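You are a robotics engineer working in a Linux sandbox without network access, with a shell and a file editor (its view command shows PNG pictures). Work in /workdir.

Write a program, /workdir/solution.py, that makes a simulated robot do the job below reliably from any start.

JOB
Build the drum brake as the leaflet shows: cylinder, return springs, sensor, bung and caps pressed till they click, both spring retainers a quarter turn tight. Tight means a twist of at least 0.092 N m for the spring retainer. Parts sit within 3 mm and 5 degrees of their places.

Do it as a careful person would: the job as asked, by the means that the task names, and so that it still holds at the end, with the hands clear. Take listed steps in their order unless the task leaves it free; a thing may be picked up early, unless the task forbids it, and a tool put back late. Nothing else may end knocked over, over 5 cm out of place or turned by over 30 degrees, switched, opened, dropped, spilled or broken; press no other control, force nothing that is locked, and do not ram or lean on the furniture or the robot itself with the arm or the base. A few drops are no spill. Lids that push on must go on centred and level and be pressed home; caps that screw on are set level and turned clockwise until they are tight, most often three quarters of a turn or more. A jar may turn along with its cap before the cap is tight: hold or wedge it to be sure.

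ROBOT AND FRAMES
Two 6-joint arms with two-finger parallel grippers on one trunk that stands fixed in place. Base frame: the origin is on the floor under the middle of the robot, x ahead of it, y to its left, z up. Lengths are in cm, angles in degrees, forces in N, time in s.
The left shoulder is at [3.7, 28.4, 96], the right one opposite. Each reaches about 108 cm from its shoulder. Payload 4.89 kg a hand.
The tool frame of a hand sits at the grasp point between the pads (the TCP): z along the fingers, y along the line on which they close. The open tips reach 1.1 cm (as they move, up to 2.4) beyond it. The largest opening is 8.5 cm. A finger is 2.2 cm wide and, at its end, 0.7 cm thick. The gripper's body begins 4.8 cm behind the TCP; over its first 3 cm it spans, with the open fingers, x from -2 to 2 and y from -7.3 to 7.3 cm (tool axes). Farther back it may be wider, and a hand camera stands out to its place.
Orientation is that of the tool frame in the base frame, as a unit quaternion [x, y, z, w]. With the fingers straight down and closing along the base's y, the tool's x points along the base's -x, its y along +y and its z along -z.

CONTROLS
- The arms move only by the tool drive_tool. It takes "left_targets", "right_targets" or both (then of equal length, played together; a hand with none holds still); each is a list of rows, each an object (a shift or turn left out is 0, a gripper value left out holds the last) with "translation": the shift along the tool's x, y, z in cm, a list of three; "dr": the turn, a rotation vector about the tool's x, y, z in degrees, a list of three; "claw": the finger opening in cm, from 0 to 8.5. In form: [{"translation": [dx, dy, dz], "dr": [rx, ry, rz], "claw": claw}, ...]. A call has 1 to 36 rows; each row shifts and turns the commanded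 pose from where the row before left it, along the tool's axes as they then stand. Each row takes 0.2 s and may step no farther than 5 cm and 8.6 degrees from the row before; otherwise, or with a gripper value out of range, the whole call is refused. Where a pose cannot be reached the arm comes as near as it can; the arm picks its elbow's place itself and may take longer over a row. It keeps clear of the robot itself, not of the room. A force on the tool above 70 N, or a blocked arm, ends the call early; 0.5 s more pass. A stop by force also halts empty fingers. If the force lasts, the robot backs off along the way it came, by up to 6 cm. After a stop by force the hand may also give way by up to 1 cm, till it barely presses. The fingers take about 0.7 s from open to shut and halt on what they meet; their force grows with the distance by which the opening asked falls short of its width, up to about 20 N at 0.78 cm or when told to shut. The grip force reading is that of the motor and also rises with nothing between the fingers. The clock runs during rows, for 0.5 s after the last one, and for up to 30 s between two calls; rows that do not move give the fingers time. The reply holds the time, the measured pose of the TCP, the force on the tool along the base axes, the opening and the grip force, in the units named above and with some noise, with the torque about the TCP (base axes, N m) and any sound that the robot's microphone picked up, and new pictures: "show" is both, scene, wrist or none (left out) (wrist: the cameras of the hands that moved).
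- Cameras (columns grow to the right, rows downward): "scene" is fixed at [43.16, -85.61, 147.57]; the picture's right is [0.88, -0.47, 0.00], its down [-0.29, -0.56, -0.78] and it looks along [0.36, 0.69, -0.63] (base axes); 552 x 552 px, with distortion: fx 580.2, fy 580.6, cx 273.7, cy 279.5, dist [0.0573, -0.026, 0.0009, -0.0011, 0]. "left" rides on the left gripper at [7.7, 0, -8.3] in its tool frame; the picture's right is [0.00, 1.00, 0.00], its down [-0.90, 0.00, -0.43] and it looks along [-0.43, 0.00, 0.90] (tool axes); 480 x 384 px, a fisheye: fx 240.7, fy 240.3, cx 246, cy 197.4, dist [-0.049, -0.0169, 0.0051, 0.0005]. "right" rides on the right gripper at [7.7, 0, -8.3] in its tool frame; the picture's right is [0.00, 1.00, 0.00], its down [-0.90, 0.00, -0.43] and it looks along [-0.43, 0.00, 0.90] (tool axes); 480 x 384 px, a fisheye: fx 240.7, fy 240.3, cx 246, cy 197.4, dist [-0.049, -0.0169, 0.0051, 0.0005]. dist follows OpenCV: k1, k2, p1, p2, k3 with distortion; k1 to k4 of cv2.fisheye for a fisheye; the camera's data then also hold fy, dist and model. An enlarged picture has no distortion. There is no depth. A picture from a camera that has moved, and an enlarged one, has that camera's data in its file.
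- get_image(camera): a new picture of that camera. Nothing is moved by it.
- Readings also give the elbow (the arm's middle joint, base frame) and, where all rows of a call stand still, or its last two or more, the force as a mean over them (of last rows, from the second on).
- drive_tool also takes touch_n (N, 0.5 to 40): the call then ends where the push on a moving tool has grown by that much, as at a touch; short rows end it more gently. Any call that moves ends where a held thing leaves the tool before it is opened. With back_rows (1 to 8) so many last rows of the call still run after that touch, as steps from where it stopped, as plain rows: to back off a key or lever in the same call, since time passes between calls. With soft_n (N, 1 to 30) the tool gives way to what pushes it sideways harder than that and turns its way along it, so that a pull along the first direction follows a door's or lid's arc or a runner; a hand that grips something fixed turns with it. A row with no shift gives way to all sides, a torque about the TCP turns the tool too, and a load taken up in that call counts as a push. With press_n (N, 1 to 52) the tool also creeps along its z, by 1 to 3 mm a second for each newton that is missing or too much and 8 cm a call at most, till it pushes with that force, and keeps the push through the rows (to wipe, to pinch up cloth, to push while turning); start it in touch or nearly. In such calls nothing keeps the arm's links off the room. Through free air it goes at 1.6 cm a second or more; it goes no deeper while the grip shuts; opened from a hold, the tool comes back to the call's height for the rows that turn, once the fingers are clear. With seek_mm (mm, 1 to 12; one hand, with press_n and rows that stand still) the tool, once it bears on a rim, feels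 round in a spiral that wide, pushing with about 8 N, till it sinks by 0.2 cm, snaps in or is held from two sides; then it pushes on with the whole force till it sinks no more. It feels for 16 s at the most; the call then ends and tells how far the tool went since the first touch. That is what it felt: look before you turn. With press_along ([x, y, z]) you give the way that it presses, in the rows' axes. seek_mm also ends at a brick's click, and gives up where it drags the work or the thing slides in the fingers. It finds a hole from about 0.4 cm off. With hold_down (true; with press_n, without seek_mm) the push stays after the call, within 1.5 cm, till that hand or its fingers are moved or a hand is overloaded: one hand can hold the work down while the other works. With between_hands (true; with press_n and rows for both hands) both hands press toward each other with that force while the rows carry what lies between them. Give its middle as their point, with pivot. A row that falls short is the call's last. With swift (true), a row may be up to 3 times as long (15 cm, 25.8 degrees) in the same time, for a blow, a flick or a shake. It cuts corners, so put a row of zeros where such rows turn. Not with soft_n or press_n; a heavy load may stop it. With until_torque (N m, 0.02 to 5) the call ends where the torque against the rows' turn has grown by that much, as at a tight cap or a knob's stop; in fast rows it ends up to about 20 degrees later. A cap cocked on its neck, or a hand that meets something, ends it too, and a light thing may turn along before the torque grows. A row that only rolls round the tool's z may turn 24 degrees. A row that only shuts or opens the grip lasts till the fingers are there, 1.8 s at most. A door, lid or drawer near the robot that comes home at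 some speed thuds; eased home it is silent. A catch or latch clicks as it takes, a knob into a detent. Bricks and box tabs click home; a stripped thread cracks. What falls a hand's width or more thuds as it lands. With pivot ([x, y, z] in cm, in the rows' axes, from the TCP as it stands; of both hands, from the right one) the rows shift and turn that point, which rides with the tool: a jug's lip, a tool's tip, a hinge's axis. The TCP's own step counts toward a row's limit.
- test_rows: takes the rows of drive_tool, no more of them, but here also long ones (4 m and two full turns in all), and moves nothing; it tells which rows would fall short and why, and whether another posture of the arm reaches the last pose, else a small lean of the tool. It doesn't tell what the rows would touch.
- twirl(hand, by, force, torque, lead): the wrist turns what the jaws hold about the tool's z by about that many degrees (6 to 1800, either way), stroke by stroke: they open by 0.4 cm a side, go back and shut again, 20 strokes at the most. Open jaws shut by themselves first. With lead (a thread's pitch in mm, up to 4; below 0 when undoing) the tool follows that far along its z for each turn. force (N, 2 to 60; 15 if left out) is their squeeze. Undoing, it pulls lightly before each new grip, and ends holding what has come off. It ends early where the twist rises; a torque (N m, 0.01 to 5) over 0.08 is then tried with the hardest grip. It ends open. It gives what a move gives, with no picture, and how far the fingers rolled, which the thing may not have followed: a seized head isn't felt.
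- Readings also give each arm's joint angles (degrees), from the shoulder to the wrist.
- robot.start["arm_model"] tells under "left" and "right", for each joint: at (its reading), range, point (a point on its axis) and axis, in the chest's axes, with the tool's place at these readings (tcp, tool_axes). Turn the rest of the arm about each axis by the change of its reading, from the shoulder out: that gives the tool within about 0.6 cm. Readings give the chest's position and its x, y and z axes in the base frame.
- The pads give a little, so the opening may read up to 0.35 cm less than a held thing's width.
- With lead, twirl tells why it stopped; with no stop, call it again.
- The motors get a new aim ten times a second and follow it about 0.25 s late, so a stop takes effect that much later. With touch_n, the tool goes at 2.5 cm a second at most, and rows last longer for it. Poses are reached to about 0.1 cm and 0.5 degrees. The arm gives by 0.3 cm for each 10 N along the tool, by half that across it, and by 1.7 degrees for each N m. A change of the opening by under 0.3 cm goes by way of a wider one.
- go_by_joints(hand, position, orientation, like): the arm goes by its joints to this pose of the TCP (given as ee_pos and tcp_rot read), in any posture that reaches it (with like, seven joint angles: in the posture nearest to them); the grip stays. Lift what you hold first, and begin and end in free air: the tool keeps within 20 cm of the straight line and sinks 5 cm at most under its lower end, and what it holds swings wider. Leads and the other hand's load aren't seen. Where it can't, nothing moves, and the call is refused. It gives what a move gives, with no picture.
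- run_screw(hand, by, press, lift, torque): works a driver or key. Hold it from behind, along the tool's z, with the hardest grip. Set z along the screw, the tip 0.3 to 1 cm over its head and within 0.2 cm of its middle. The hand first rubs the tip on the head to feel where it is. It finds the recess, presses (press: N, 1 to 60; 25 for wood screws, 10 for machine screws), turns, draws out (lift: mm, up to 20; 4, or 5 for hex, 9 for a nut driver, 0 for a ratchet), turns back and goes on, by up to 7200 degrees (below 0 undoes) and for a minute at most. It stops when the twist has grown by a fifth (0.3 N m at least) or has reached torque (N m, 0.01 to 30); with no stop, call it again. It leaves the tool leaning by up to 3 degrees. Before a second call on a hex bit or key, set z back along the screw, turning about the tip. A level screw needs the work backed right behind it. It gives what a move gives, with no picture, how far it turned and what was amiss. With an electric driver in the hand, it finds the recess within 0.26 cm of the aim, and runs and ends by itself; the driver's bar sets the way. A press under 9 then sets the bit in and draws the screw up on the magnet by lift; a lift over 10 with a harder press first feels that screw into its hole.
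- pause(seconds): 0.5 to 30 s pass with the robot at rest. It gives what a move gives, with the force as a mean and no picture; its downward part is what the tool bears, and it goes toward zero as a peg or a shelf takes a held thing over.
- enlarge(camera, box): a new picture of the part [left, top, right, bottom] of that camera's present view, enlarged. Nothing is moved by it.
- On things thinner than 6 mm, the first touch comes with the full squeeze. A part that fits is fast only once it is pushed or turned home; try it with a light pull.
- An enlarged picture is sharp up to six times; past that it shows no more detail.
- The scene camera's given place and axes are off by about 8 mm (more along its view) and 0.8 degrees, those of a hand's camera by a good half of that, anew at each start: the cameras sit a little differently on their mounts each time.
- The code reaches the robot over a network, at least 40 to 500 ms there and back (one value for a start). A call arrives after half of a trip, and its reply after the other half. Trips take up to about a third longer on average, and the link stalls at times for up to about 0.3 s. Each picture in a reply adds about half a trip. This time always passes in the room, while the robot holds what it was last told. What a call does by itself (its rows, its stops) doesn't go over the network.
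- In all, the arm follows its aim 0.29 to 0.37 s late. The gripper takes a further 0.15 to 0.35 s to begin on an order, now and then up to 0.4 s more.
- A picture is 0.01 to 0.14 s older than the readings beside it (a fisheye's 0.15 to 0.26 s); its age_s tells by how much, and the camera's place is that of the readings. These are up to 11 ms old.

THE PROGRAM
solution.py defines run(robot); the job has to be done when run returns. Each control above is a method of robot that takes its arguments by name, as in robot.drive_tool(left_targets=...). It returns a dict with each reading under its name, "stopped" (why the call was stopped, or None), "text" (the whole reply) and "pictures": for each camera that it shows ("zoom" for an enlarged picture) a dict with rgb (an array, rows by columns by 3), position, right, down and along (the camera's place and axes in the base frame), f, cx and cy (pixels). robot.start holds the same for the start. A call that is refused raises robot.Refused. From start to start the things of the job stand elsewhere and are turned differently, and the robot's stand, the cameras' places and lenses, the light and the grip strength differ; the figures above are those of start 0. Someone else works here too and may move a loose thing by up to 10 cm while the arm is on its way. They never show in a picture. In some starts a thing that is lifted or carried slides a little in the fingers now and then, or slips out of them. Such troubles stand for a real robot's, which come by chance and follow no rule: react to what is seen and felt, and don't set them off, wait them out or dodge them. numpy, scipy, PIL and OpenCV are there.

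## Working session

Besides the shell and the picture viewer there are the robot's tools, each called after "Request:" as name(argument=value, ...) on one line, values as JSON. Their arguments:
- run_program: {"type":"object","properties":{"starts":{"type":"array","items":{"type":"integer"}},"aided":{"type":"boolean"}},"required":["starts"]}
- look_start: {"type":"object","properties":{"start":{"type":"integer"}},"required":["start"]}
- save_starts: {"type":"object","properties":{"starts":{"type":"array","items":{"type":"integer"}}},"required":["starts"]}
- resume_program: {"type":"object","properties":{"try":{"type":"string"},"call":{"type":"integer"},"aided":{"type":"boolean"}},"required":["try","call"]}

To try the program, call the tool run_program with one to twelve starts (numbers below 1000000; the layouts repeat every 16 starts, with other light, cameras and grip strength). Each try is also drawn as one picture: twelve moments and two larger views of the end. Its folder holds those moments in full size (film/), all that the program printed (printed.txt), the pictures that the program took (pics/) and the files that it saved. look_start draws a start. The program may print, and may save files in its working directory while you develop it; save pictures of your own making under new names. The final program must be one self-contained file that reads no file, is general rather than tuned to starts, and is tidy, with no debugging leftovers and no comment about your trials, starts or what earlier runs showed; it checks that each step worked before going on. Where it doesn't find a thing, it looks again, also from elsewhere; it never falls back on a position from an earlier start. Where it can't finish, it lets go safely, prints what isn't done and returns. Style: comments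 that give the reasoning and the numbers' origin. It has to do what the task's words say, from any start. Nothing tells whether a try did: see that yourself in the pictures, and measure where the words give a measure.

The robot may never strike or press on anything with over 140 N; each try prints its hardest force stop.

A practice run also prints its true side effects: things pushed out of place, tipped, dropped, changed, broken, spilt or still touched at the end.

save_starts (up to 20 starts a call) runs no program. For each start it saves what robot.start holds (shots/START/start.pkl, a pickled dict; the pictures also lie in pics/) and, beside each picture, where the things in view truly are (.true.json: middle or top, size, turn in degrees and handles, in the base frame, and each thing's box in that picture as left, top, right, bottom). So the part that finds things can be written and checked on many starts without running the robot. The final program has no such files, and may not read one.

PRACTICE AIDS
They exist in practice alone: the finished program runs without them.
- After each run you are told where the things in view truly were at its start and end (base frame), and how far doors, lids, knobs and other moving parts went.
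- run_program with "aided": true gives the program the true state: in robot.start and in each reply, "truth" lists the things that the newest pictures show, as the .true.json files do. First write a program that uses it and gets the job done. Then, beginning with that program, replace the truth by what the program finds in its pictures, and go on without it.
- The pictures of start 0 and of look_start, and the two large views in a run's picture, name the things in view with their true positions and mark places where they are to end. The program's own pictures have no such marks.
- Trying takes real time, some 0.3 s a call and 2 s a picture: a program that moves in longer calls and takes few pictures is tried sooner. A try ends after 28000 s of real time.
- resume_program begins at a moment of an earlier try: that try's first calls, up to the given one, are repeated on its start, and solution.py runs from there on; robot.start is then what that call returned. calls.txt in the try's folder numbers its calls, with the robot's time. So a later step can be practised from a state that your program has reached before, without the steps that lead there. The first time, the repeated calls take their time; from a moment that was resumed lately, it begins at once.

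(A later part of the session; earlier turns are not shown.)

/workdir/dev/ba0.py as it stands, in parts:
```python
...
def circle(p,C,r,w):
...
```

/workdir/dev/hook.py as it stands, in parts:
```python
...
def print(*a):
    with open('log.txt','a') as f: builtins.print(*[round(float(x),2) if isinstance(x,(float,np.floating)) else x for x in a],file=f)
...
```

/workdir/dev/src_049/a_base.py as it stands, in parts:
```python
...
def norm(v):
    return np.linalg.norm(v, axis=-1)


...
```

```bash
cd /workdir && sed -n 60,299p src/e_arm.py; awk '{printf "%s:%s:%s ", $1,$2,substr($4,1,1)}' runs/049_start142/calls.txt | tr ' ' '\n' | sed -n '490,562p' | tr '\n' ' '
```

```text
ROLL = 168    # the last joint turns 175 degrees either way
TILT = 75     # a hand that leans more sideways brings two wrist joints into line
PARKED = 56   # how far to its side a hand waits; the other arm stays 24 cm short of that


class Ears:
    """What the microphone tells of the catches: they snap as they take, and pop as they let go."""

    def __init__(self):
        self.holding = 0      # how many catches hold
        self.clicked = False  # whether that of the part in work does
        self.popped = None    # where the hand was when one last let go

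    def listen(self, reply, place):
        for sound in re.findall('snap|pop', reply.get('heard') or ''):
            self.clicked = sound == 'snap'
            self.holding += 1 if self.clicked else -1
            if not self.clicked:
                self.popped = place


class Arm:
    """One arm with its gripper and camera. Link lengths are those of robot.start['arm_model']."""

    def __init__(self, robot, name, ears):
        self.robot, self.name, self.ears = robot, name, ears
        self.side = 1 if name == 'left' else -1
        self.base = np.array([6, 42 * self.side, 96])
        self.home = Pose([58, PARKED * self.side, 104], DOWN)
        self.other = self.cast = None
        self.outmost = np.inf  # how far to its own side the wrist may go
        self.part = self.hold = self.width = None  # what the hand holds, its pose in the tool's frame, its width there
        self.read(robot.start)
        self.lens = robot.start['pictures'][name]
        self.mount = self.pose.inv @ Pose(self.lens['position'], frame(self.lens['down'], self.lens['along']))

    def read(self, reply):
        position, rotation, self.force, self.torque, self.opening = (
            np.array(reply[f'{self.name}_{key}'])
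            for key in ('ee_pos', 'tcp_rot', 'wrist_force', 'torque', 'gripper_width'))
        self.pose = Pose(position, Rotation.from_quat(rotation).as_matrix())

    def call(self, control, **arguments):
        """Use one of the robot's controls, and listen meanwhile."""
        try:
            reply = control(**arguments)
        except self.robot.Refused as refusal:
            raise Trouble(f'a call was refused: {refusal}') from refusal
        self.ears.listen(reply, self.pose.p)
        return reply

    @property
    def hand(self):
        return hand_at(round(float(self.opening), 1))

    def wrist(self, p, z):
        """Where the wrist is, the way of the link that leads to it, and the end of the forearm."""
        wrist = p - 24.2 * z
        out = wrist - self.base
        across = bearing(heading(out) + self.side * np.degrees(np.arcsin(13.4 / np.maximum(norm(out[..., :2]), 14))) + 90)
        link = unit(np.cross(z, across))
        return wrist, link, wrist - 10 * link + 13.4 * self.side * across

    def posture(self, tool):
        """How far the arm stretches and the last joint rolls to bring the tool there."""
        _, link, end = self.wrist(tool.p, tool.z)
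        return norm(end - self.base), np.degrees(np.arctan2(dot(tool.R[..., 1], link), -dot(tool.R[..., 0], link)))

    def reaches(self, tool):
        stretch, roll = self.posture(tool)
        return (stretch < REACH) & (stretch > 28) & (abs(roll) < ROLL) & (angle(tool.z, -Z) < TILT)

    def within_reach(self, tool):
        """The pose, drawn back toward the shoulder if the arm would have to stretch."""
        while self.posture(tool)[0] > REACH - 1:
            tool = tool.shifted(-unit((tool.p - self.base) * (1, 1, 0)))
        return tool

    def rolled(self, p, z, roll):
        """The tool's pose with the last joint at this angle."""
        link = self.wrist(p, z)[1]
        roll = np.radians(roll)[..., None]
        return Pose(p, frame(np.sin(roll) * link - np.cos(roll) * np.cross(z, link), z))

    def joints(self, tool):
        """The middles of the three wrist joints; their housings stay within 7 cm of them."""
        wrist, link, end = self.wrist(tool.p, tool.z)
        return np.stack([wrist, wrist - 10 * link, end], -2)

    def strain(self, tool, relief):
        """A cost for working near the arm's limits; infinite beyond them, or with the wrist too close to something."""
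        (stretch, roll), joints = self.posture(tool), self.joints(tool)
        across = np.maximum((-self.side * joints[..., 1]).max(-1), -self.side * tool.p[..., 1])
        possible = (self.reaches(tool) & self.reaches(tool.shifted(4 * Z)) & (relief.gap(joints, 7) > 8)
                    & (across < PARKED - 24) & ((self.side * joints[..., 1]).max(-1) < self.outmost))
        cost = 0.2 * np.maximum(stretch - 78, 0) + 0.5 * (roll / ROLL) ** 4 + 0.04 * np.maximum(across - 10, 0)
        return np.where(possible, cost, np.inf)

    def room(self, tool, other_tool=None):
        """The distance left to the other arm, both taken as chains of balls."""
        middles = [(0, 0, 0), (0, 0, -7), (8, 0, -10), (0, 0, -16)]
        radii = np.array([4, 7.5, 3.5, 5.5, 7, 7, 7])
        mine, its = (np.concatenate([pose(middles), arm.joints(pose)], -2)
                     for arm, pose in ((self, tool), (self.other, other_tool or self.other.pose)))
        return (norm(mine[..., None, :] - its) - radii[:, None] - radii).min((-1, -2))

    def headroom(self, tool, relief):
        """How far the hand and its load could sink, with a wide berth round everything."""
        more = self.hold(thinned(self.part.body.skin, 300)) if self.part else hand_at(WIDE_OPEN).corners  # it may open on its way
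        return np.minimum(relief.gap(tool(np.vstack([self.hand.corners, self.hand.rest, more])), 2), relief.gap(self.joints(tool), 7) - 7)

    def drive(self, poses, claw=None, rest=0, **options):
        """Go through these poses, a row each, and stand still for some more."""
        steps = [a.inv @ b for a, b in zip([self.pose, *poses], poses)]
        rows = [{'translation': s.p.tolist(), 'dr': rotvec(s.R).tolist()} for s in steps] + [{} for _ in range(rest)]
        if claw is not None:
            rows[0]['claw'] = float(claw)
        for calls_left in range(-(-len(rows) // 36), 0, -1):
            count = len(rows) // calls_left
            reply = self.call(self.robot.drive_tool, **{f'{self.name}_targets': rows[:count]}, **options)
            rows = rows[count:]
            self.read(reply)
            self.other.read(reply)
            for arm in (self, self.other):
                if arm.part:
                    arm.part.pose = arm.pose @ arm.hold
                    if arm.opening < 0.15:
                        raise Trouble('it slipped out of the fingers')
            if reply['stopped']:
                break
        return reply

    def move(self, *goals, pace=4.8, **options):
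        """Go straight from goal to goal, by at most pace cm a row."""
        poses = []
        for a, b in zip([self.pose, *goals], goals):
            length, degrees = a.gap(b)
            count = int(max(length / pace, degrees / 8.4)) + 1
            poses += [a.toward(b, (i + 1) / count) for i in range(count)]
        return self.drive(poses, **options)

    def pushing(self, way, force):
        """The options that make a call keep up this push."""
        return {'press_n': force, 'press_along': (way @ self.pose.R).tolist()}

    def press(self, way, force, rows=3, **options):
        return self.drive([], rest=rows, **self.pushing(way, force), **options)

    def take(self, part, width):
        """Shut the jaws on a part; the pads give, so the opening may read 0.35 cm less than its width."""
        self.drive([], claw=0, rest=2)
        self.part, self.hold, self.width = part, self.pose.inv @ part.pose, width
        if not max(width - 0.45, 0.15) < self.opening < width + 0.4:
            raise Trouble(f'the jaws shut to {self.opening:.1f} cm instead of {width:.1f}')

    def let_go(self, opening):
        self.part = None
        self.drive([], claw=min(opening, WIDE_OPEN), rest=2)

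    def settle(self, goal, within=0.06, free=np.zeros(3)):
        """Correct until the tool is there, except along the free way. The joints move in steps of about 1 mm."""
        for attempt in range(8):
            off = goal.p - self.pose.p
            if norm(off - free * (off @ free)) < within + 0.005 * attempt and self.pose.gap(goal)[1] < 0.5:
                return
            self.move(goal)

    def curve(self, goal, relief, bow):
        """Poses that lead to the goal, no higher than needed and without passing the last joint's stop.

        They swing out to one side by the share bow of the distance.
        """
        first, last, chord = self.posture(self.pose)[1], self.posture(goal)[1], goal.p - self.pose.p
        length = norm(chord) * np.hypot(1, 2.2 * bow)
        swivel = np.hypot(last - first, angle(self.pose.z, goal.z)) + 0.7 * length
        share = np.linspace(0, 1, int(max(length / (1.8 if self.part else 3.5), swivel / 7.8)) + 2)[:, None]
        path = self.rolled(self.pose.p + share * chord + bow * np.sin(np.pi * share) * np.cross(Z, chord),
                           unit(self.pose.z + share * (goal.z - self.pose.z)), first + share[:, 0] * (last - first))
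        if self.part:  # a load is carried low, so that it does not fall far if it slips
            path.p[:, 2] = min(self.pose.p[2], goal.p[2])
        for _ in range(4):
            needed = ndimage.maximum_filter1d(path.p[:, 2] - self.headroom(path, relief) + 1.5, 3)
            heights = np.maximum(path.p[:, 2], needed)
            path.p[:, 2] = np.minimum(np.maximum.accumulate(heights), np.maximum.accumulate(heights[::-1])[::-1])
            beyond = np.maximum(self.posture(path)[0] - REACH, 0)  # up there the arm reaches less far
            path.p -= beyond[:, None] * unit((path.p - self.base) * (1, 1, 0))
            if beyond.max() < 0.2:
                break
        return path

    def route(self, goal, relief):
        """The straight way; but a part that may roll some 3 cm for each cm of fall keeps low, and back from the bench's edge."""
        bows = (0, 0.2, -0.2, 0.4, -0.4) if self.part and self.part.kind.round else [0]
        return min((self.curve(goal, relief, bow) for bow in bows), key=lambda path: np.exp(path.p @ (3 * Z - X) / 7).sum())

    def hindered(self, goal, relief, other_tool=None):
        """Whether the other arm is in the way to the goal."""
        here, between, there = (self.room(tool, other_tool).min() for tool in (self.pose, self.route(goal, relief), goal))
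        return between < min(4, here - 0.5, there - 0.5) or there < 1

    def travel(self, goal, relief, **options):
        if self.hindered(goal, relief):
            if self.other.part:
                raise Trouble("the arms are in each other's way")
            self.other.park(relief)
        reply = self.move(*self.route(goal, relief), goal, pace=2 if self.part else 4.8, **options)
        if reply['stopped'] or self.pose.gap(goal)[0] > 1.5: log(reply['text'], goal.p, goal.R, self.other.pose.R)  # DEBUG
        if reply['stopped'] or self.pose.gap(goal)[0] > 1.5:
            raise Trouble(f'the {self.name} arm did not arrive: {reply["stopped"] or "it fell short"}')

    def park(self, relief):
        if self.pose.gap(self.home)[0] > 2:
            self.move(*self.route(self.home, relief), self.home)

    def look(self, points):
        """An enlarged picture that just takes in these points; 80 px is the least box that adds detail."""
        eye = self.pose @ self.mount
        pixels = View(self.lens, eye).project(points)
        size = np.array(self.lens['rgb'].shape[1::-1])
        half = np.clip(np.ptp(pixels, axis=0).max(), 80, 330) / 2
        middle = np.clip((pixels.min(0) + pixels.max(0)) / 2, half, size - half)
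        reply = self.call(self.robot.enlarge, camera=self.name, box=np.r_[middle - half, middle + half].tolist())
        view = View(reply['pictures']['zoom'], eye)
        view.tool, view.cast = self.pose, self.cast
        view.screens = [(arm.hand.body, arm.pose) for arm in (self, self.other)]
        return view

    def aimed(self, target, distance, sight, spin, off):
        """Tool poses whose camera sees the target along this line, so many degrees toward the fingers."""
        inward = frame(bearing(spin), sight) @ turn(Y, off)
        return Pose(target - distance * sight - inward @ self.mount.p, inward)


def sight_line(azimuth, elevation):
    dip = np.radians(elevation)[..., None]
    return np.cos(dip) * bearing(azimuth) - np.sin(dip) * Z


def ball(middle, radius):
    return middle + radius * unit(lattice(*[(-1, 0, 1)] * 3))
490:1225.0:d 491:1226.6:d 492:1228.7:d 493:1228.8:e 494:1233.5:d 495:1233.6:e 496:1238.7:d 497:1238.8:e 498:1240.7:d 499:1242.0:d 500:1243.6:d 501:1245.7:d 502:1252.2:d 503:1258.5:d 504:1258.6:e 505:1258.7:e 506:1264.9:d 507:1266.8:d 508:1266.9:e 509:1269.0:d 510:1273.1:d 511:1274.7:d 512:1276.6:d 513:1278.3:d 514:1280.2:d 515:1280.2:e 516:1284.8:d 517:1285.0:e 518:1289.4:d 519:1289.5:e 520:1291.2:d 521:1293.9:d 522:1294.0:e 523:1299.5:d 524:1299.6:e 525:1303.8:d 526:1303.9:e 527:1306.2:d 528:1306.2:e 529:1311.3:d 530:1311.4:e 531:1314.3:d 532:1314.4:e 533:1317.9:d 534:1317.9:e 535:1322.7:d 536:1327.5:d 537:1327.6:e 538:1331.2:d 539:1331.2:e 540:1338.0:d 541:1338.0:e 542:1341.7:d 543:1341.7:e 544:1345.1:d 545:1345.2:e 546:1349.0:d 547:1349.1:e 548:1351.6:d 549:1351.7:e 550:1355.1:d 551:1355.2:e 552:1357.7:d 553:1357.8:e 554:1361.3:d 555:1361.3:e 556:1364.1:d 557:1364.2:e 558:1369.1:d 559:1369.2:e 560:1375.8:d 561:1375.8:e 562:1380.0:d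 
```

```bash
cd /workdir && cat dev/dv.py | head -60; cat > dev/raw.py <<'E'
import json,glob,os,cv2,numpy as np
def raw(run):
    out={}
    for f in glob.glob(f'/workdir/runs/{run}/pics/*_zoom.json'):
        out[int(os.path.basename(f).split('_')[0])]=f
    return dict(sorted(out.items()))
def load(f):
    d=json.load(open(f));d['rgb']=cv2.imread(f[:-4]+'png')[...,::-1].copy();return d
def proj(d,p):
    l=(np.array(p)-d['position'])@np.array([d['right'],d['down'],d['along']]).T
    return l[:2]/l[2]*d['f']+(d['cx'],d['cy']),l[2]
def sheet(run,ns,marks,out,size=320,cols=5):
    R=raw(run);T=[]
    for n in ns:
        d=load(R[n]);im=d['rgb'][...,::-1].copy();s=size/im.shape[0];im=cv2.resize(im,(size,size),interpolation=cv2.INTER_AREA)
        for m in marks:
            (u,v),z=proj(d,m)
            if z>1: cv2.circle(im,(int(u*s),int(v*s)),int(2*d['f']/z*s),(255,0,255),1)
        cv2.putText(im,str(n),(3,14),0,.5,(0,255,255),1);T.append(im)
    while len(T)%cols:T.append(T[0]*0)
    cv2.imwrite(out,np.vstack([np.hstack(T[i:i+cols]) for i in range(0,len(T),cols)]))
E
cd dev && python - <<'E'
from raw import *
R=raw('049_start142');print(list(R)[:40],len(R),max(R))
ns=[n for n in R if n>=508][:20];print(ns)
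sheet('049_start142',ns,[(73.7,-19.5,74.4),(72.2,-11.9,74.4),(66.3,-34.4,75)],'/workdir/pics/s142a.png')
E
```

```text
import glob,pickle,json,sys,os,time
for _f in sorted(glob.glob('/workdir/src/*.py')): exec(compile(open(_f).read(),_f,'exec'))
from PIL import Image
from sheet import sheet
np.set_printoptions(precision=3,suppress=True,linewidth=170,legacy='1.25')
CAL=pickle.load(open('/workdir/dev/cal.pkl','rb'))
if 'View' not in globals():
  class View:
    def __init__(s,pic,eye): s.rgb=pic['rgb'];s.eye=eye;s.f=np.array([pic['f'],pic.get('fy',pic['f'])]);s.c=np.array([pic['cx'],pic['cy']])
    def project(s,P):
        c=s.eye.inv(P);return c[...,:2]/c[...,2:]*s.f+s.c
def lv(f,s=0):
    p=pickle.load(open(f if f[0]=='/' else '/workdir/runs/'+f+'.pkl','rb'));m,Q=CAL[s][p['hand']]
    T=Pose(p['tcp'],Rotation.from_quat(p['quat']).as_matrix())
    v=View(p,T@Pose(m,Q.as_matrix()));v.tool=T;v.width=p.get('width',8.5);return v
def grid(v,o,ex,ey,xr,yr,s,step=1,gam=.7):
    """ex to the right, ey up"""
    xs=np.arange(xr[0],xr[1],1/s);ys=np.arange(yr[1],yr[0],-1/s);u,w=np.meshgrid(xs,ys)
    m=v.project(np.array(o)+u[...,None]*np.array(ex)+w[...,None]*np.array(ey)).astype('f4')
    im=cv2.remap(v.rgb,m,None,cv2.INTER_CUBIC);im=(255*(im/255.)**gam).astype('u1');ov=im.copy()
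    for a in np.arange(np.ceil(xr[0]/step)*step,xr[1],step): x=int(round((a-xr[0])*s));cv2.line(ov,(x,0),(x,9999),(0,255,255));cv2.putText(im,f'{a:g}',(x+1,10),0,.35,(255,0,0))
    for a in np.arange(np.ceil(yr[0]/step)*step,yr[1],step): y=int(round((yr[1]-a)*s));cv2.line(ov,(0,y),(9999,y),(0,255,255));cv2.putText(im,f'{a:g}',(0,y-1),0,.35,(255,0,0))
    return cv2.addWeighted(im,.75,ov,.25,0)
def pack(ims,W=1600,out='/workdir/pics/s.png'):
    x=y=h=0;pos=[]
    for im in ims:
        if x+im.shape[1]>W and x: x=0;y+=h+3;h=0
        pos.append((x,y));x+=im.shape[1]+3;h=max(h,im.shape[0])
    C=np.zeros((y+h,max(p[0]+i.shape[1] for p,i in zip(pos,ims)),3),'u1')
    for (x,y),im in zip(pos,ims): C[y:y+im.shape[0],x:x+im.shape[1]]=im
    Image.fromarray(C).save(out)
def sdir(s): return glob.glob(f'/workdir/runs/00[89]_start{s}')[0]
def mosaic0(s,res=8):
    hub=CAL[s]['hub'];xs=np.arange(38,-28,-1/res);ys=np.arange(62,-64,-1/res)
    G=np.stack(np.meshgrid(xs+hub[0],ys+hub[1],[75.],indexing='ij'),-1)[:,:,0];best=np.full(G.shape[:2],1e9);out=np.zeros(G.shape,'u1')
    for f in sorted(glob.glob(sdir(s)+'/tile*.pkl')):
        v=lv(f,s);m=v.project(G).astype('f4');c=norm((G-v.eye.p)[...,:2])+.001*np.abs(m-240).max(-1);c[np.abs(m-239.5).max(-1)>238]=1e9
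        k=c<best;out[k]=cv2.remap(v.rgb,m,None,cv2.INTER_LINEAR)[k];best[k]=c[k]
    return out
def over(v,items,gam=.7,size=None):
    im=(255*(v.rgb/255.)**gam).astype('u1');k=1
    if size: k=size/im.shape[0];im=cv2.resize(im,None,fx=k,fy=k,interpolation=cv2.INTER_AREA if k<1 else cv2.INTER_CUBIC)
    for b,p in items:
        P,T,w=b.visible_edges(p.inv(v.eye.p),2500)
        for q in (v.project(p(P))+.5)*k-.5:
            if 0<=q[0]<im.shape[1]-1 and 0<=q[1]<im.shape[0]-1: im[int(q[1]+.5),int(q[0]+.5)]=(255,0,255)
    return im
import re
def dimfit(text,cases,rounds=4,reach=.12,step=.1,most=500,fixed=False,prior=.15):
    """text: expression with name=value list first; cases: [(pose,[views])]"""
    head,expr=text.split(';',1);names=[t.split('=')[0].strip() for t in head.split(',')];x=np.array([float(t.split('=')[1]) for t in head.split(',')]);x0=x.copy()
    def solids(x): return eval(expr,{**globals(),**dict(zip(names,x))})
    def pts(x): return np.vstack([s.pose(np.vstack(list(s.edges(step)))[:,0]) for s in solids(x)])
    from scipy.spatial import cKDTree
    poses=[c[0] for c in cases]
    for it in range(rounds):
        B=Body(solids(x),step);P0=pts(x);tree=cKDTree(P0);D=[]
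        for i in range(len(x)):
            for e in(1e-4,-1e-4):
                P1=pts(x+e*np.eye(len(x))[i])
[5, 8, 10, 13, 15, 18, 20, 23, 27, 30, 32, 35, 38, 40, 43, 53, 55, 58, 60, 63, 65, 70, 72, 75, 77, 79, 82, 85, 87, 90, 92, 95, 99, 102, 104, 107, 109, 112, 114, 117] 438 1173
[514, 515, 518, 526, 528, 531, 539, 540, 543, 550, 552, 554, 561, 562, 565, 573, 575, 577, 580, 582]
```

View /workdir/pics/s142a.png

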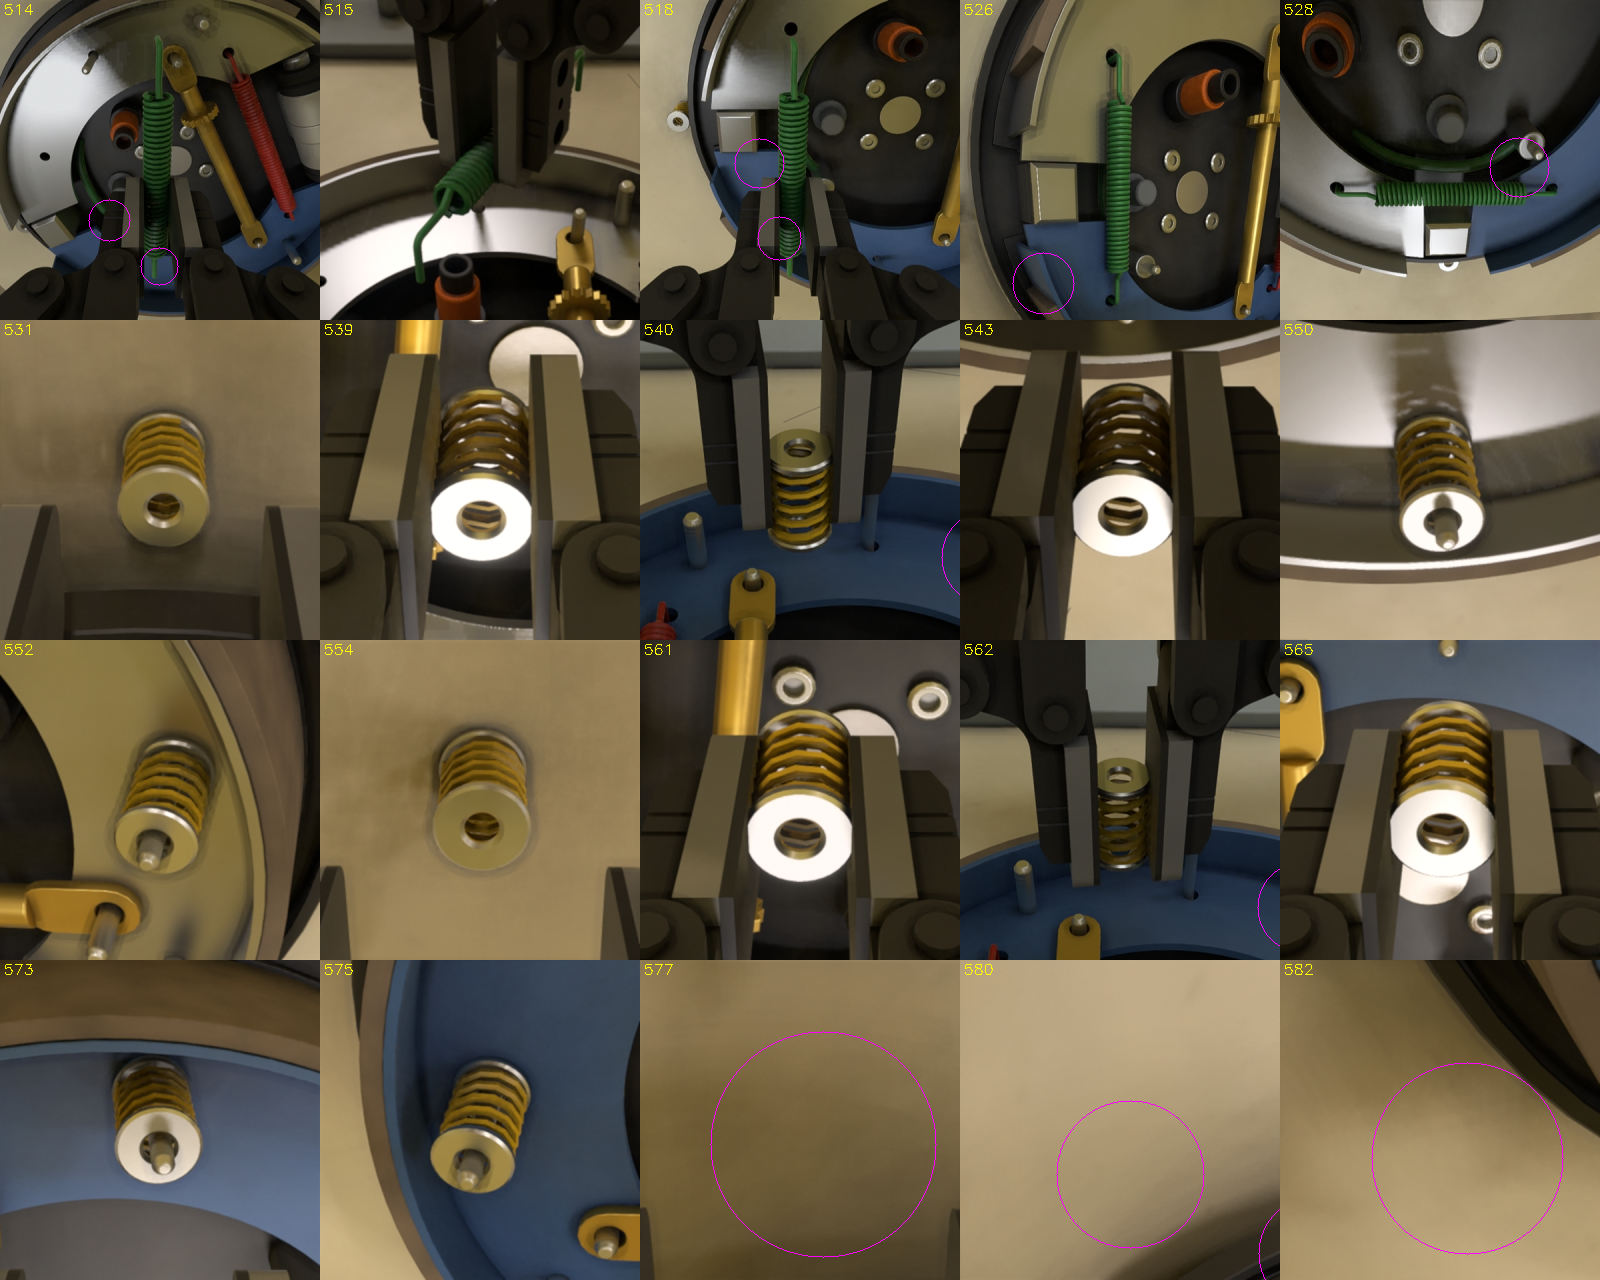

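```bash
cd /workdir/dev && python - <<'E'
from raw import *
R=raw('049_start142');P=np.array([72.2,-11.9,74.45]);C=np.array([80.5,-6,77])
L=[]
for n,f in R.items():
    d=json.load(open(f));(u,v),z=proj(d,P)
    e=np.array(d['position']);t=(76.4-P[2])/(e[2]-P[2]);q=P+t*(e-P)
    clear=np.hypot(*(q-C)[:2])-12.5
    if z>1 and 0<u<480 and 0<v<480 and clear>-1.0: L.append(n);print(n,round(clear,1),round(z),round(d['f']/z),round(np.degrees(np.arcsin((e-P)[2]/np.linalg.norm(e-P)))),end=' | ')
sheet('049_start142',L[:20],[(73.7,-19.5,74.4),P],'/workdir/pics/s142a.png')
E
```

```text
695 -0.1 16 34 41 | 792 -0.4 18 31 38 | 794 -0.2 16 35 41 | 934 -0.7 21 26 30 | 936 0.1 17 34 38 | 1046 -0.4 18 31 37 | 1048 -0.2 16 35 40 | 1110 -0.4 17 33 40 | 1142 -1.0 34 10 54 | 1166 -0.5 19 31 36 | 1168 -0.2 16 36 42 | 
```

View /workdir/pics/s142a.png

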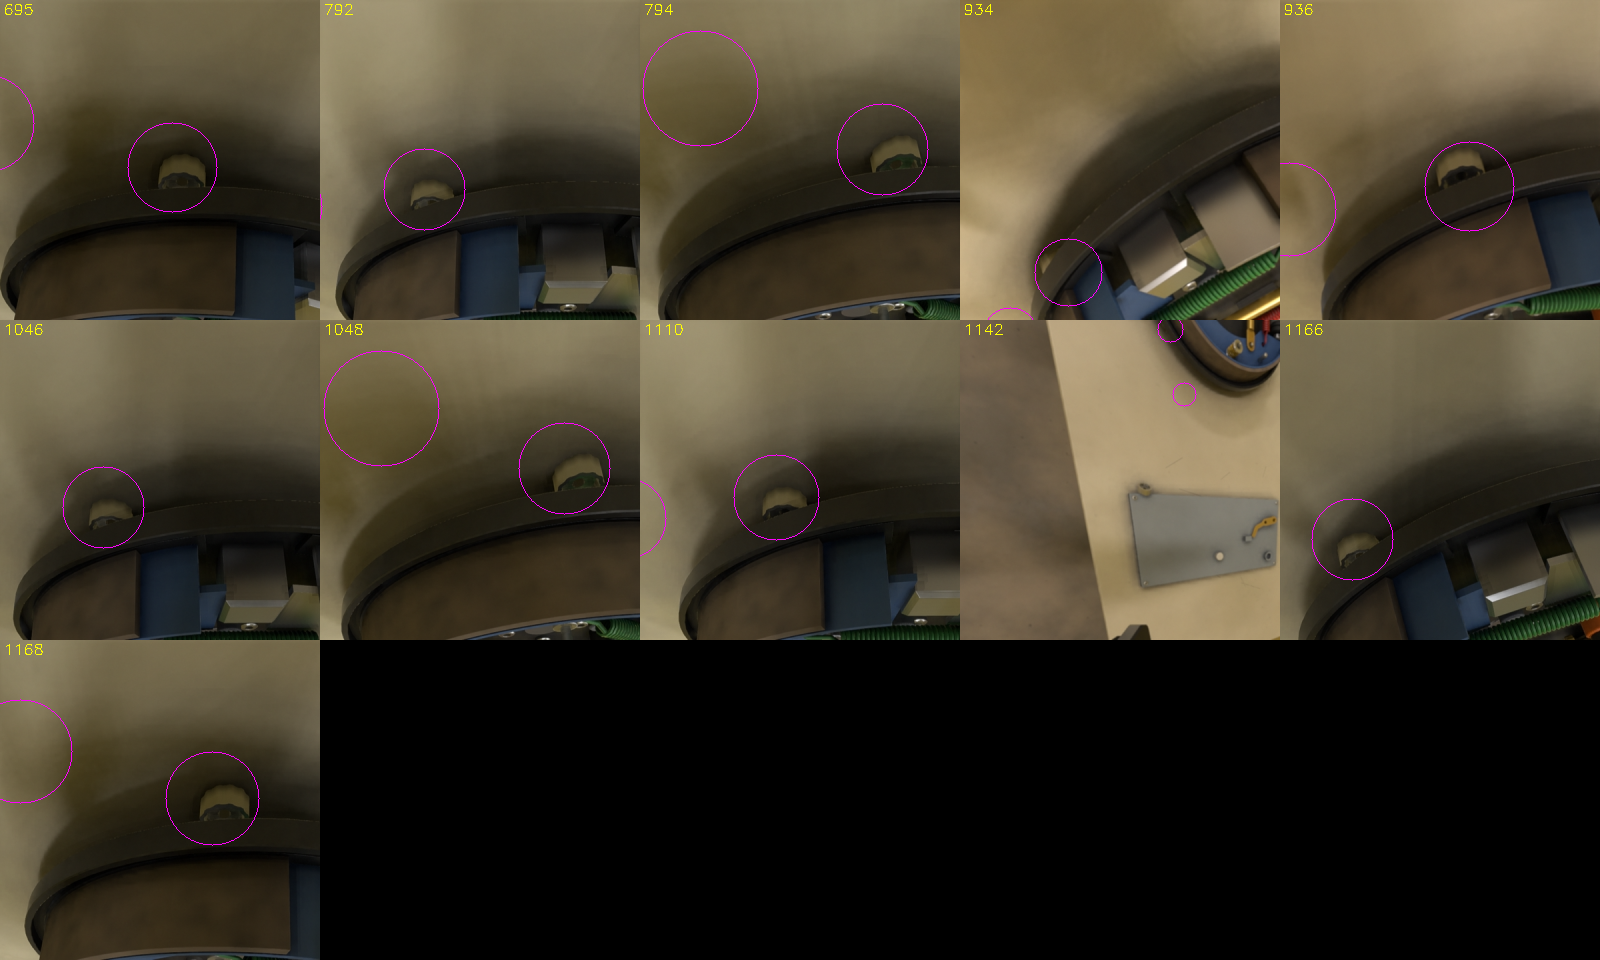

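```bash
cd /workdir/dev && python - <<'E'
from raw import *
R=raw('049_start142');P=np.array([73.7,-19.5,74.45]);C=np.array([80.5,-6,77])
T=[]
for n,f in R.items():
    if n>590: break
    d=json.load(open(f));(u,v),z=proj(d,P)
    e=np.array(d['position']);t=(78-P[2])/(e[2]-P[2]);q=P+t*(e-P)
    clear=np.hypot(*(q-C)[:2])-12.5
    if z>1 and 0<u<480 and 0<v<480 and clear>-.5:
        d=load(f);r=int(4*d['f']/z);im=cv2.getRectSubPix(d['rgb'][...,::-1].copy(),(2*r,2*r),(u,v));im=cv2.resize(im,(150,150));cv2.putText(im,str(n),(3,14),0,.5,(0,255,255),1);T.append(im)
while len(T)%8:T.append(T[0]*0)
cv2.imwrite('/workdir/pics/s142a.png',np.vstack([np.hstack(T[i:i+8]) for i in range(0,len(T),8)]))
E
ls /workdir/runs/049_start142/film; cat /workdir/src/i_plans.py | sed -n 1,200p
```

```text
00_0s.png
01_52s.png
02_113s.png
03_201s.png
04_339s.png
05_536s.png
06_830s.png
07_1024s.png
08_1273s.png
09_1574s.png
10_2045s.png
11_2504s.png


# ---------------------------------------------------------------------------- choosing grasps

SLACK = 0.5   # the least by which the jaws open wider than the part
AWAY = 12     # from so far back a hand goes straight along its fingers to get close to the other
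RUN_UP = 7    # and from so far back to get a finger under the plate
CHANGE = 5.0  # the cost of setting a part down or handing it over; a hand that leans by 35 degrees costs 1


def leaning(tools):
    """The cost of a leaning hand; it may not lean so far that one finger has to get under the part."""
    tilt = angle(tools.z, -Z)
    return np.where((tilt < 62) & (abs(tools.R[..., 2, 1]) < 0.6), (tilt / 35) ** 2, np.inf)


def effort(tools, widths, relief, care):
    """What it costs to have the opened hand at each of these poses; infinite where it does not fit.

    care is the cost of each millimetre by which the fingers come closer than two to something.
    """
    lean = leaning(tools)
    cost = np.full(len(lean), np.inf)
    for width in np.unique(widths):
        hand = hand_at(round(width + SLACK, 1))
        fit = np.flatnonzero((widths == width) & np.isfinite(lean))
        for points, around, under in ((hand.corners, 0, 0), (hand.rest, 0.9, 0.5), (hand.fingers, 0, 0)):
            fit = fit[relief.gaps(tools[fit], points, around) > under]
        cost[fit] = lean[fit]
        for around, under, more in ((0.5, 0.1, 0.7), (0.2, 0.1, care), (0.1, 0.05, care)):
            fit = fit[relief.gaps(tools[fit], hand.fingers, around) < under]
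            cost[fit] += more
    return cost


def grasps_on(kind, grip):
    """Tool poses that put the pads on a grip's line, and their costs: a long bite near the balance holds best."""
    length, along, tip = norm(grip.b - grip.a), unit(grip.b - grip.a), tip_reach(grip.width)
    if length > 2.5:
        choices = np.linspace(0, 1, int(length / 0.8) | 1)[1:-1], [0], (0.25, 0.38, 0.6, 1.0)
    else:
        choices = [0.5], np.linspace(-1.12, 1.12, 9) if kind not in SHOES else [0], (-0.2, 0.05, 0.25, 0.4, 0.6, 0.95)
    pitches = [90] if kind.round and grip.closing[2] else range(0, 360, 15)  # about its axis, all are the same
    share, aside, depth, pitch = lattice(*choices, np.radians(pitches)).T[..., None]
    if length > 2.5:  # on a thin bar, only the corner of a leaning pad can reach past the middle
        corner = (0.4 - PAD_HALF * abs(np.cos(pitch))) / np.maximum(abs(np.sin(pitch)), 0.1)
        depth = np.where(depth < 0.3, np.minimum(depth, corner), depth)
    R = frame(grip.closing, np.cos(pitch) * along + np.sin(pitch) * np.cross(grip.closing, along))
    middle = grip.a + share * length * along
    tools = Pose(middle - aside * R[..., 0] - (tip - depth) * R[..., 2], R)
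    line = tools.inv(stations(grip.a, grip.b, 0.05))
    inside = np.minimum(PAD_HALF - abs(line[..., 0]), tip - line[..., 2])
    cover, bite = 0.05 * (inside > 0.05).sum(1), inside.max(1)
    good = np.flatnonzero((cover > min(0.4 * length, 0.6)) & (bite > 0.22) & ((length <= 2.5) | (abs(tools.z @ along) < 0.75)))
    skin = kind.body.skin
    wider = skin[abs((skin - grip.a) @ grip.closing) > grip.width / 2 + 0.05]
    points = tools[good].inv(np.vstack([thinned(skin, 40), thinned(wider, 500)]))
    hands = [hand_at(round(grip.width + more, 1)).whole for more in (0.3, SLACK + 0.3)]
    good = good[np.all([hand.distance(points, 0.1).min(1) > 0.06 for hand in hands], 0)]
    lever = norm(np.cross(middle[good] - kind.balance, grip.closing)) + abs(aside[good, 0])
    return tools[good], grip.cost + 0.8 / np.minimum(cover[good], 2) + 0.4 / np.minimum(bite[good], 0.8) + 0.35 * lever


def all_ways(kind, pose, tools):
    """These grasps on a part at this pose, for every turn of it that looks the same."""
    return stacked([pose @ same @ tools for same in kind.turns])


def tip_height(tools, opening):
    x, y, z = abs(tools.R[..., 2, :]).T
    return tools.p[..., 2] - PAD_HALF * x - (opening / 2 + 0.7) * y - tip_reach(opening) * z


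class Grasps:
    """Ways to hold a kind of part: tool poses in its frame, with their widths and costs.

    taking and leaving are the costs, by rest, turn and grasp, of taking the part from the bare
    bench and of leaving it there. It may be let go a few mm up, where a finger is in the way.
    """

    def __init__(self, kind, tools, widths, costs):
        self.tools, self.widths, self.costs = stacked(tools), np.hstack(widths), np.hstack(costs)
        self.taking, self.leaving = np.zeros((2, len(kind.rests), len(kind.turns), len(self.costs)), np.float32)
        for (i, rest), (j, same) in itertools.product(enumerate(kind.rests), enumerate(kind.turns)):
            poses = kind.lying(rest) @ same @ self.tools
            fall = np.maximum(0.1 - tip_height(poses, self.widths + SLACK), 0)
            lean = np.where(poses(CAMERA_CORNERS)[..., 2].min(1) > 0.6, leaning(poses), np.inf)
            self.taking[i, j] = np.where(fall == 0, lean, np.inf)
            self.leaving[i, j] = np.where(fall < 0.8, lean + 3 * fall, np.inf)


@functools.lru_cache(maxsize=1)
def all_grasps(kind):
    flips = [Pose()] if kind.round else [Pose(), Pose(R=turn(Z, 180))]
    return Grasps(kind, *zip(*[(tools @ flip, np.full(len(costs), grip.width), costs)
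                               for grip in kind.grips for tools, costs in [grasps_on(kind, grip)] for flip in flips]))


def side_by_side(givers, takers):
    """Which pairs of grasps on one part are likely to leave each other room, at the fingertips and at the palms."""
    tips, palms = (cdist(givers.advanced(length).p, takers.advanced(length).p) for length in (2.4, -6))
    return (abs(givers.z @ takers.z.T + 0.3) < 0.5) & (tips > 3.2) & (palms > 12.6)


class Plan:
    """What it costs to bring a part from any grasp to its seat, with changes of grasp on the way if need be."""

    def __init__(self, kind, seat, arms, bench):
        self.kind, self.seat, self.arms, self.bench = kind, seat, arms, bench
        self.grasps = grasps = all_grasps(kind)
        seating, taking, leaving = self.seating(grasps)[1].min(1), grasps.taking.min(1), grasps.leaving.min(1)
        self.value = grasps.costs + seating  # by arm and grasp
        for _ in range(3):
            self.onward = CHANGE + (taking + self.value.min(0)).min(1)  # by rest
            by_bench = (leaving + self.onward[:, None]).min(0)
            by_hand = [self.handing(value) for value in self.value[::-1]]
            self.value = grasps.costs + np.minimum(np.minimum(seating, by_bench), by_hand)

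    def handing(self, value):
        """For each grasp, the cost of going on by the other hand, whose grasps have this value."""
        tools = self.grasps.tools
        takers = cheapest(value)[0]
        takers = takers[np.unique(np.c_[3 * tools.z, tools.advanced(2).p / 1.5][takers].round(), axis=0, return_index=True)[1]]
        cost = np.full(len(value), np.inf)
        for some in np.array_split(takers, 1 + len(takers) // 30):
            cost = np.minimum(cost, np.where(side_by_side(tools, tools[some]), value[some], np.inf).min(1, initial=np.inf))
        return CHANGE + cost

    def efforts(self, tools, widths, care=CHANGE, space=None):
        """By arm and pose."""
        cost = effort(tools, np.resize(widths, len(tools.p)), space or self.bench.relief, care)
        fit = np.isfinite(cost)
        costs = np.tile(cost, (2, 1))
        for arm, own in zip(self.arms, costs):
            own[fit] += arm.strain(tools[fit], self.bench.relief)
        return costs

    def seating(self, grasps, care=CHANGE):
        """The tool's poses at the seat, and their costs by arm, turn and grasp."""
        goals = all_ways(self.kind, self.seat, grasps.tools)
        costs = 1.5 * self.efforts(goals, grasps.widths, care).reshape(2, len(self.kind.turns), -1)
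        if self.kind is RETAINER:  # the last joint does the twisting, by up to 122 degrees
            costs[..., (angle(grasps.tools.z, -Z) > 8) | (norm(grasps.tools.p[:, :2]) > 0.5)] = np.inf
            costs[np.abs([arm.posture(goals)[1] for arm in self.arms]).reshape(costs.shape) > ROLL - 122] += 1
        if self.kind is PISTON:  # wrist and camera keep to their side, as the other hand steadies the cylinder
            crowding = self.seat.inv(goals([(-5.5, 0, -8.3), (10, 0, -8.3)]))[..., 2].min(1) < -1.5 + care / 5
            costs[:, crowding.reshape(costs.shape[1:])] = costs[int(self.seat.z @ Y > 0)] = np.inf
        return goals, costs

    def pick_ups(self, pose):
        """(arm, tool pose, width, the part's pose once gripped) for a part that lies so, the best first.

        Where there is no plain way, the part is taken askew, and the jaws turn it as they shut; or the fingers reach in under something.
        """
        square, widths = all_ways(self.kind, pose, self.grasps.tools), self.grasps.widths
        for space, askew in itertools.product((self.bench.relief, self.bench.hollows()), (0, 20, -20, 40, -40, 55, -55)):
            tools = Pose(square.advanced(2).p, turn(Z, askew) @ square.R).advanced(-2)
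            costs = self.efforts(tools, widths, space=space) + np.tile(self.value, len(self.kind.turns))
            for arm, i in itertools.islice(zip(*cheapest(costs)), 400):
                gripped = tools[i] @ square[i].inv @ pose
                if not askew or space.gap(gripped(self.kind.body.skin), 0.2) > -0.25:
                    yield self.arms[arm], tools[i], widths[i % len(widths)], gripped

    def rakings(self, part):
        """(arm, tool pose, level stroke) that push a part into the open, the shortest first.

        The lower finger of the open hand does it, with its side; leaning by 60 degrees, it gets 2.5 cm under the plate.
        """
        bench, hand, space = self.bench, hand_at(WIDE_OPEN), self.bench.hollows()
        points, strokes = part.pose(thinned(part.body.skin, 100)) + 0.3 * Z, []
        for way in bearing(np.arange(0, 360, 10)):
            moved = points + np.outer(range(1, 15), way)[:, None]
            good = np.cumprod(space.gap(moved, 0) > 0) & (bench.relief.gap(moved, 0.8) > 0) & (bench.from_edge(moved) > 5)
            strokes += [(good.argmax() + 2) * way] * int(good.any())
        for stroke, tilt, side, up in itertools.product(sorted(strokes, key=norm), (35, 47, 55, 60), (1, -1), (1, -1)):
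            way = unit(stroke)
            inward = side * np.cross(Z, way)
            axes = frame(up * Z, sight_line(heading(inward), 90 - tilt))
            tip = part.middle + (((points - part.middle) @ way).min() - PAD_HALF - 0.3) * way + 0.15 * inward
            tool = Pose(np.r_[tip[:2], points[:, 2].min() - 0.1] - axes @ (0, -up * (WIDE_OPEN / 2 + 0.7), tip_reach(WIDE_OPEN)), axes)
            run_up = stacked([tool.advanced(-back) for back in range(RUN_UP + 1)])
            path = stacked([run_up, run_up.shifted(stroke), *(tool.shifted(way * step) for step in np.arange(1, norm(stroke)))])
            for arm in self.arms:
                if (np.isfinite(arm.strain(path, bench.relief)).all() and space.gaps(path, hand.fingers, 0.1).min() > 0.05
                        and space.gaps(path, hand.rest, 0.8).min() > 0.05):
                    yield arm, tool, stroke

    def pushes(self):
        """(arm, tool pose) with the shut fingertips on top of the seated part, the best first."""
        azimuth, elevation, spin = lattice(range(0, 360, 30), (89, 75, 62), range(0, 360, 30)).T
        axes = frame(bearing(spin), sight_line(azimuth, elevation))
        tools = Pose(self.seat(self.kind.body.high * Z) - tip_reach(0) * axes[..., 2], axes)
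        return ((self.arms[arm], tools[i]) for arm, i in zip(*cheapest(self.efforts(tools.shifted(0.6 * Z), 0))))

    def next_step(self, arm, width):
        """What is best done with the part as this arm holds it now, and where."""
        held, own = Grasps(self.kind, [arm.hold.inv], [width], [0]), self.arms.index(arm)
        goals, seating = self.seating(held, care=0.4)
        seating = seating[own, :, 0]
        leaving = held.leaving[..., 0] + self.onward[:, None]
```

View /workdir/pics/s142a.png

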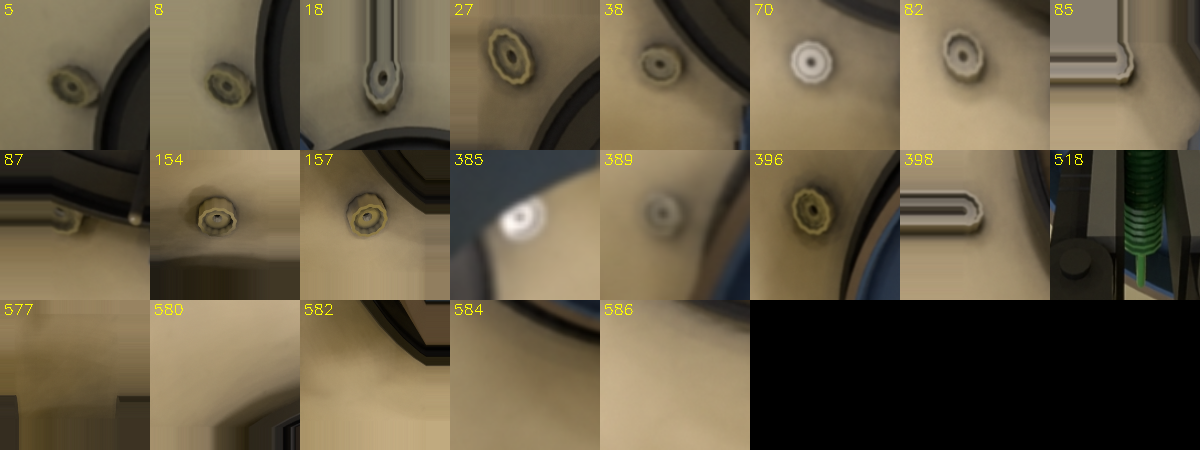

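Request:
save_starts(starts=[142])

```text
shots/142: start.pkl, pics/000_scene.true.json, pics/000_right.true.json, pics/000_left.true.json
```

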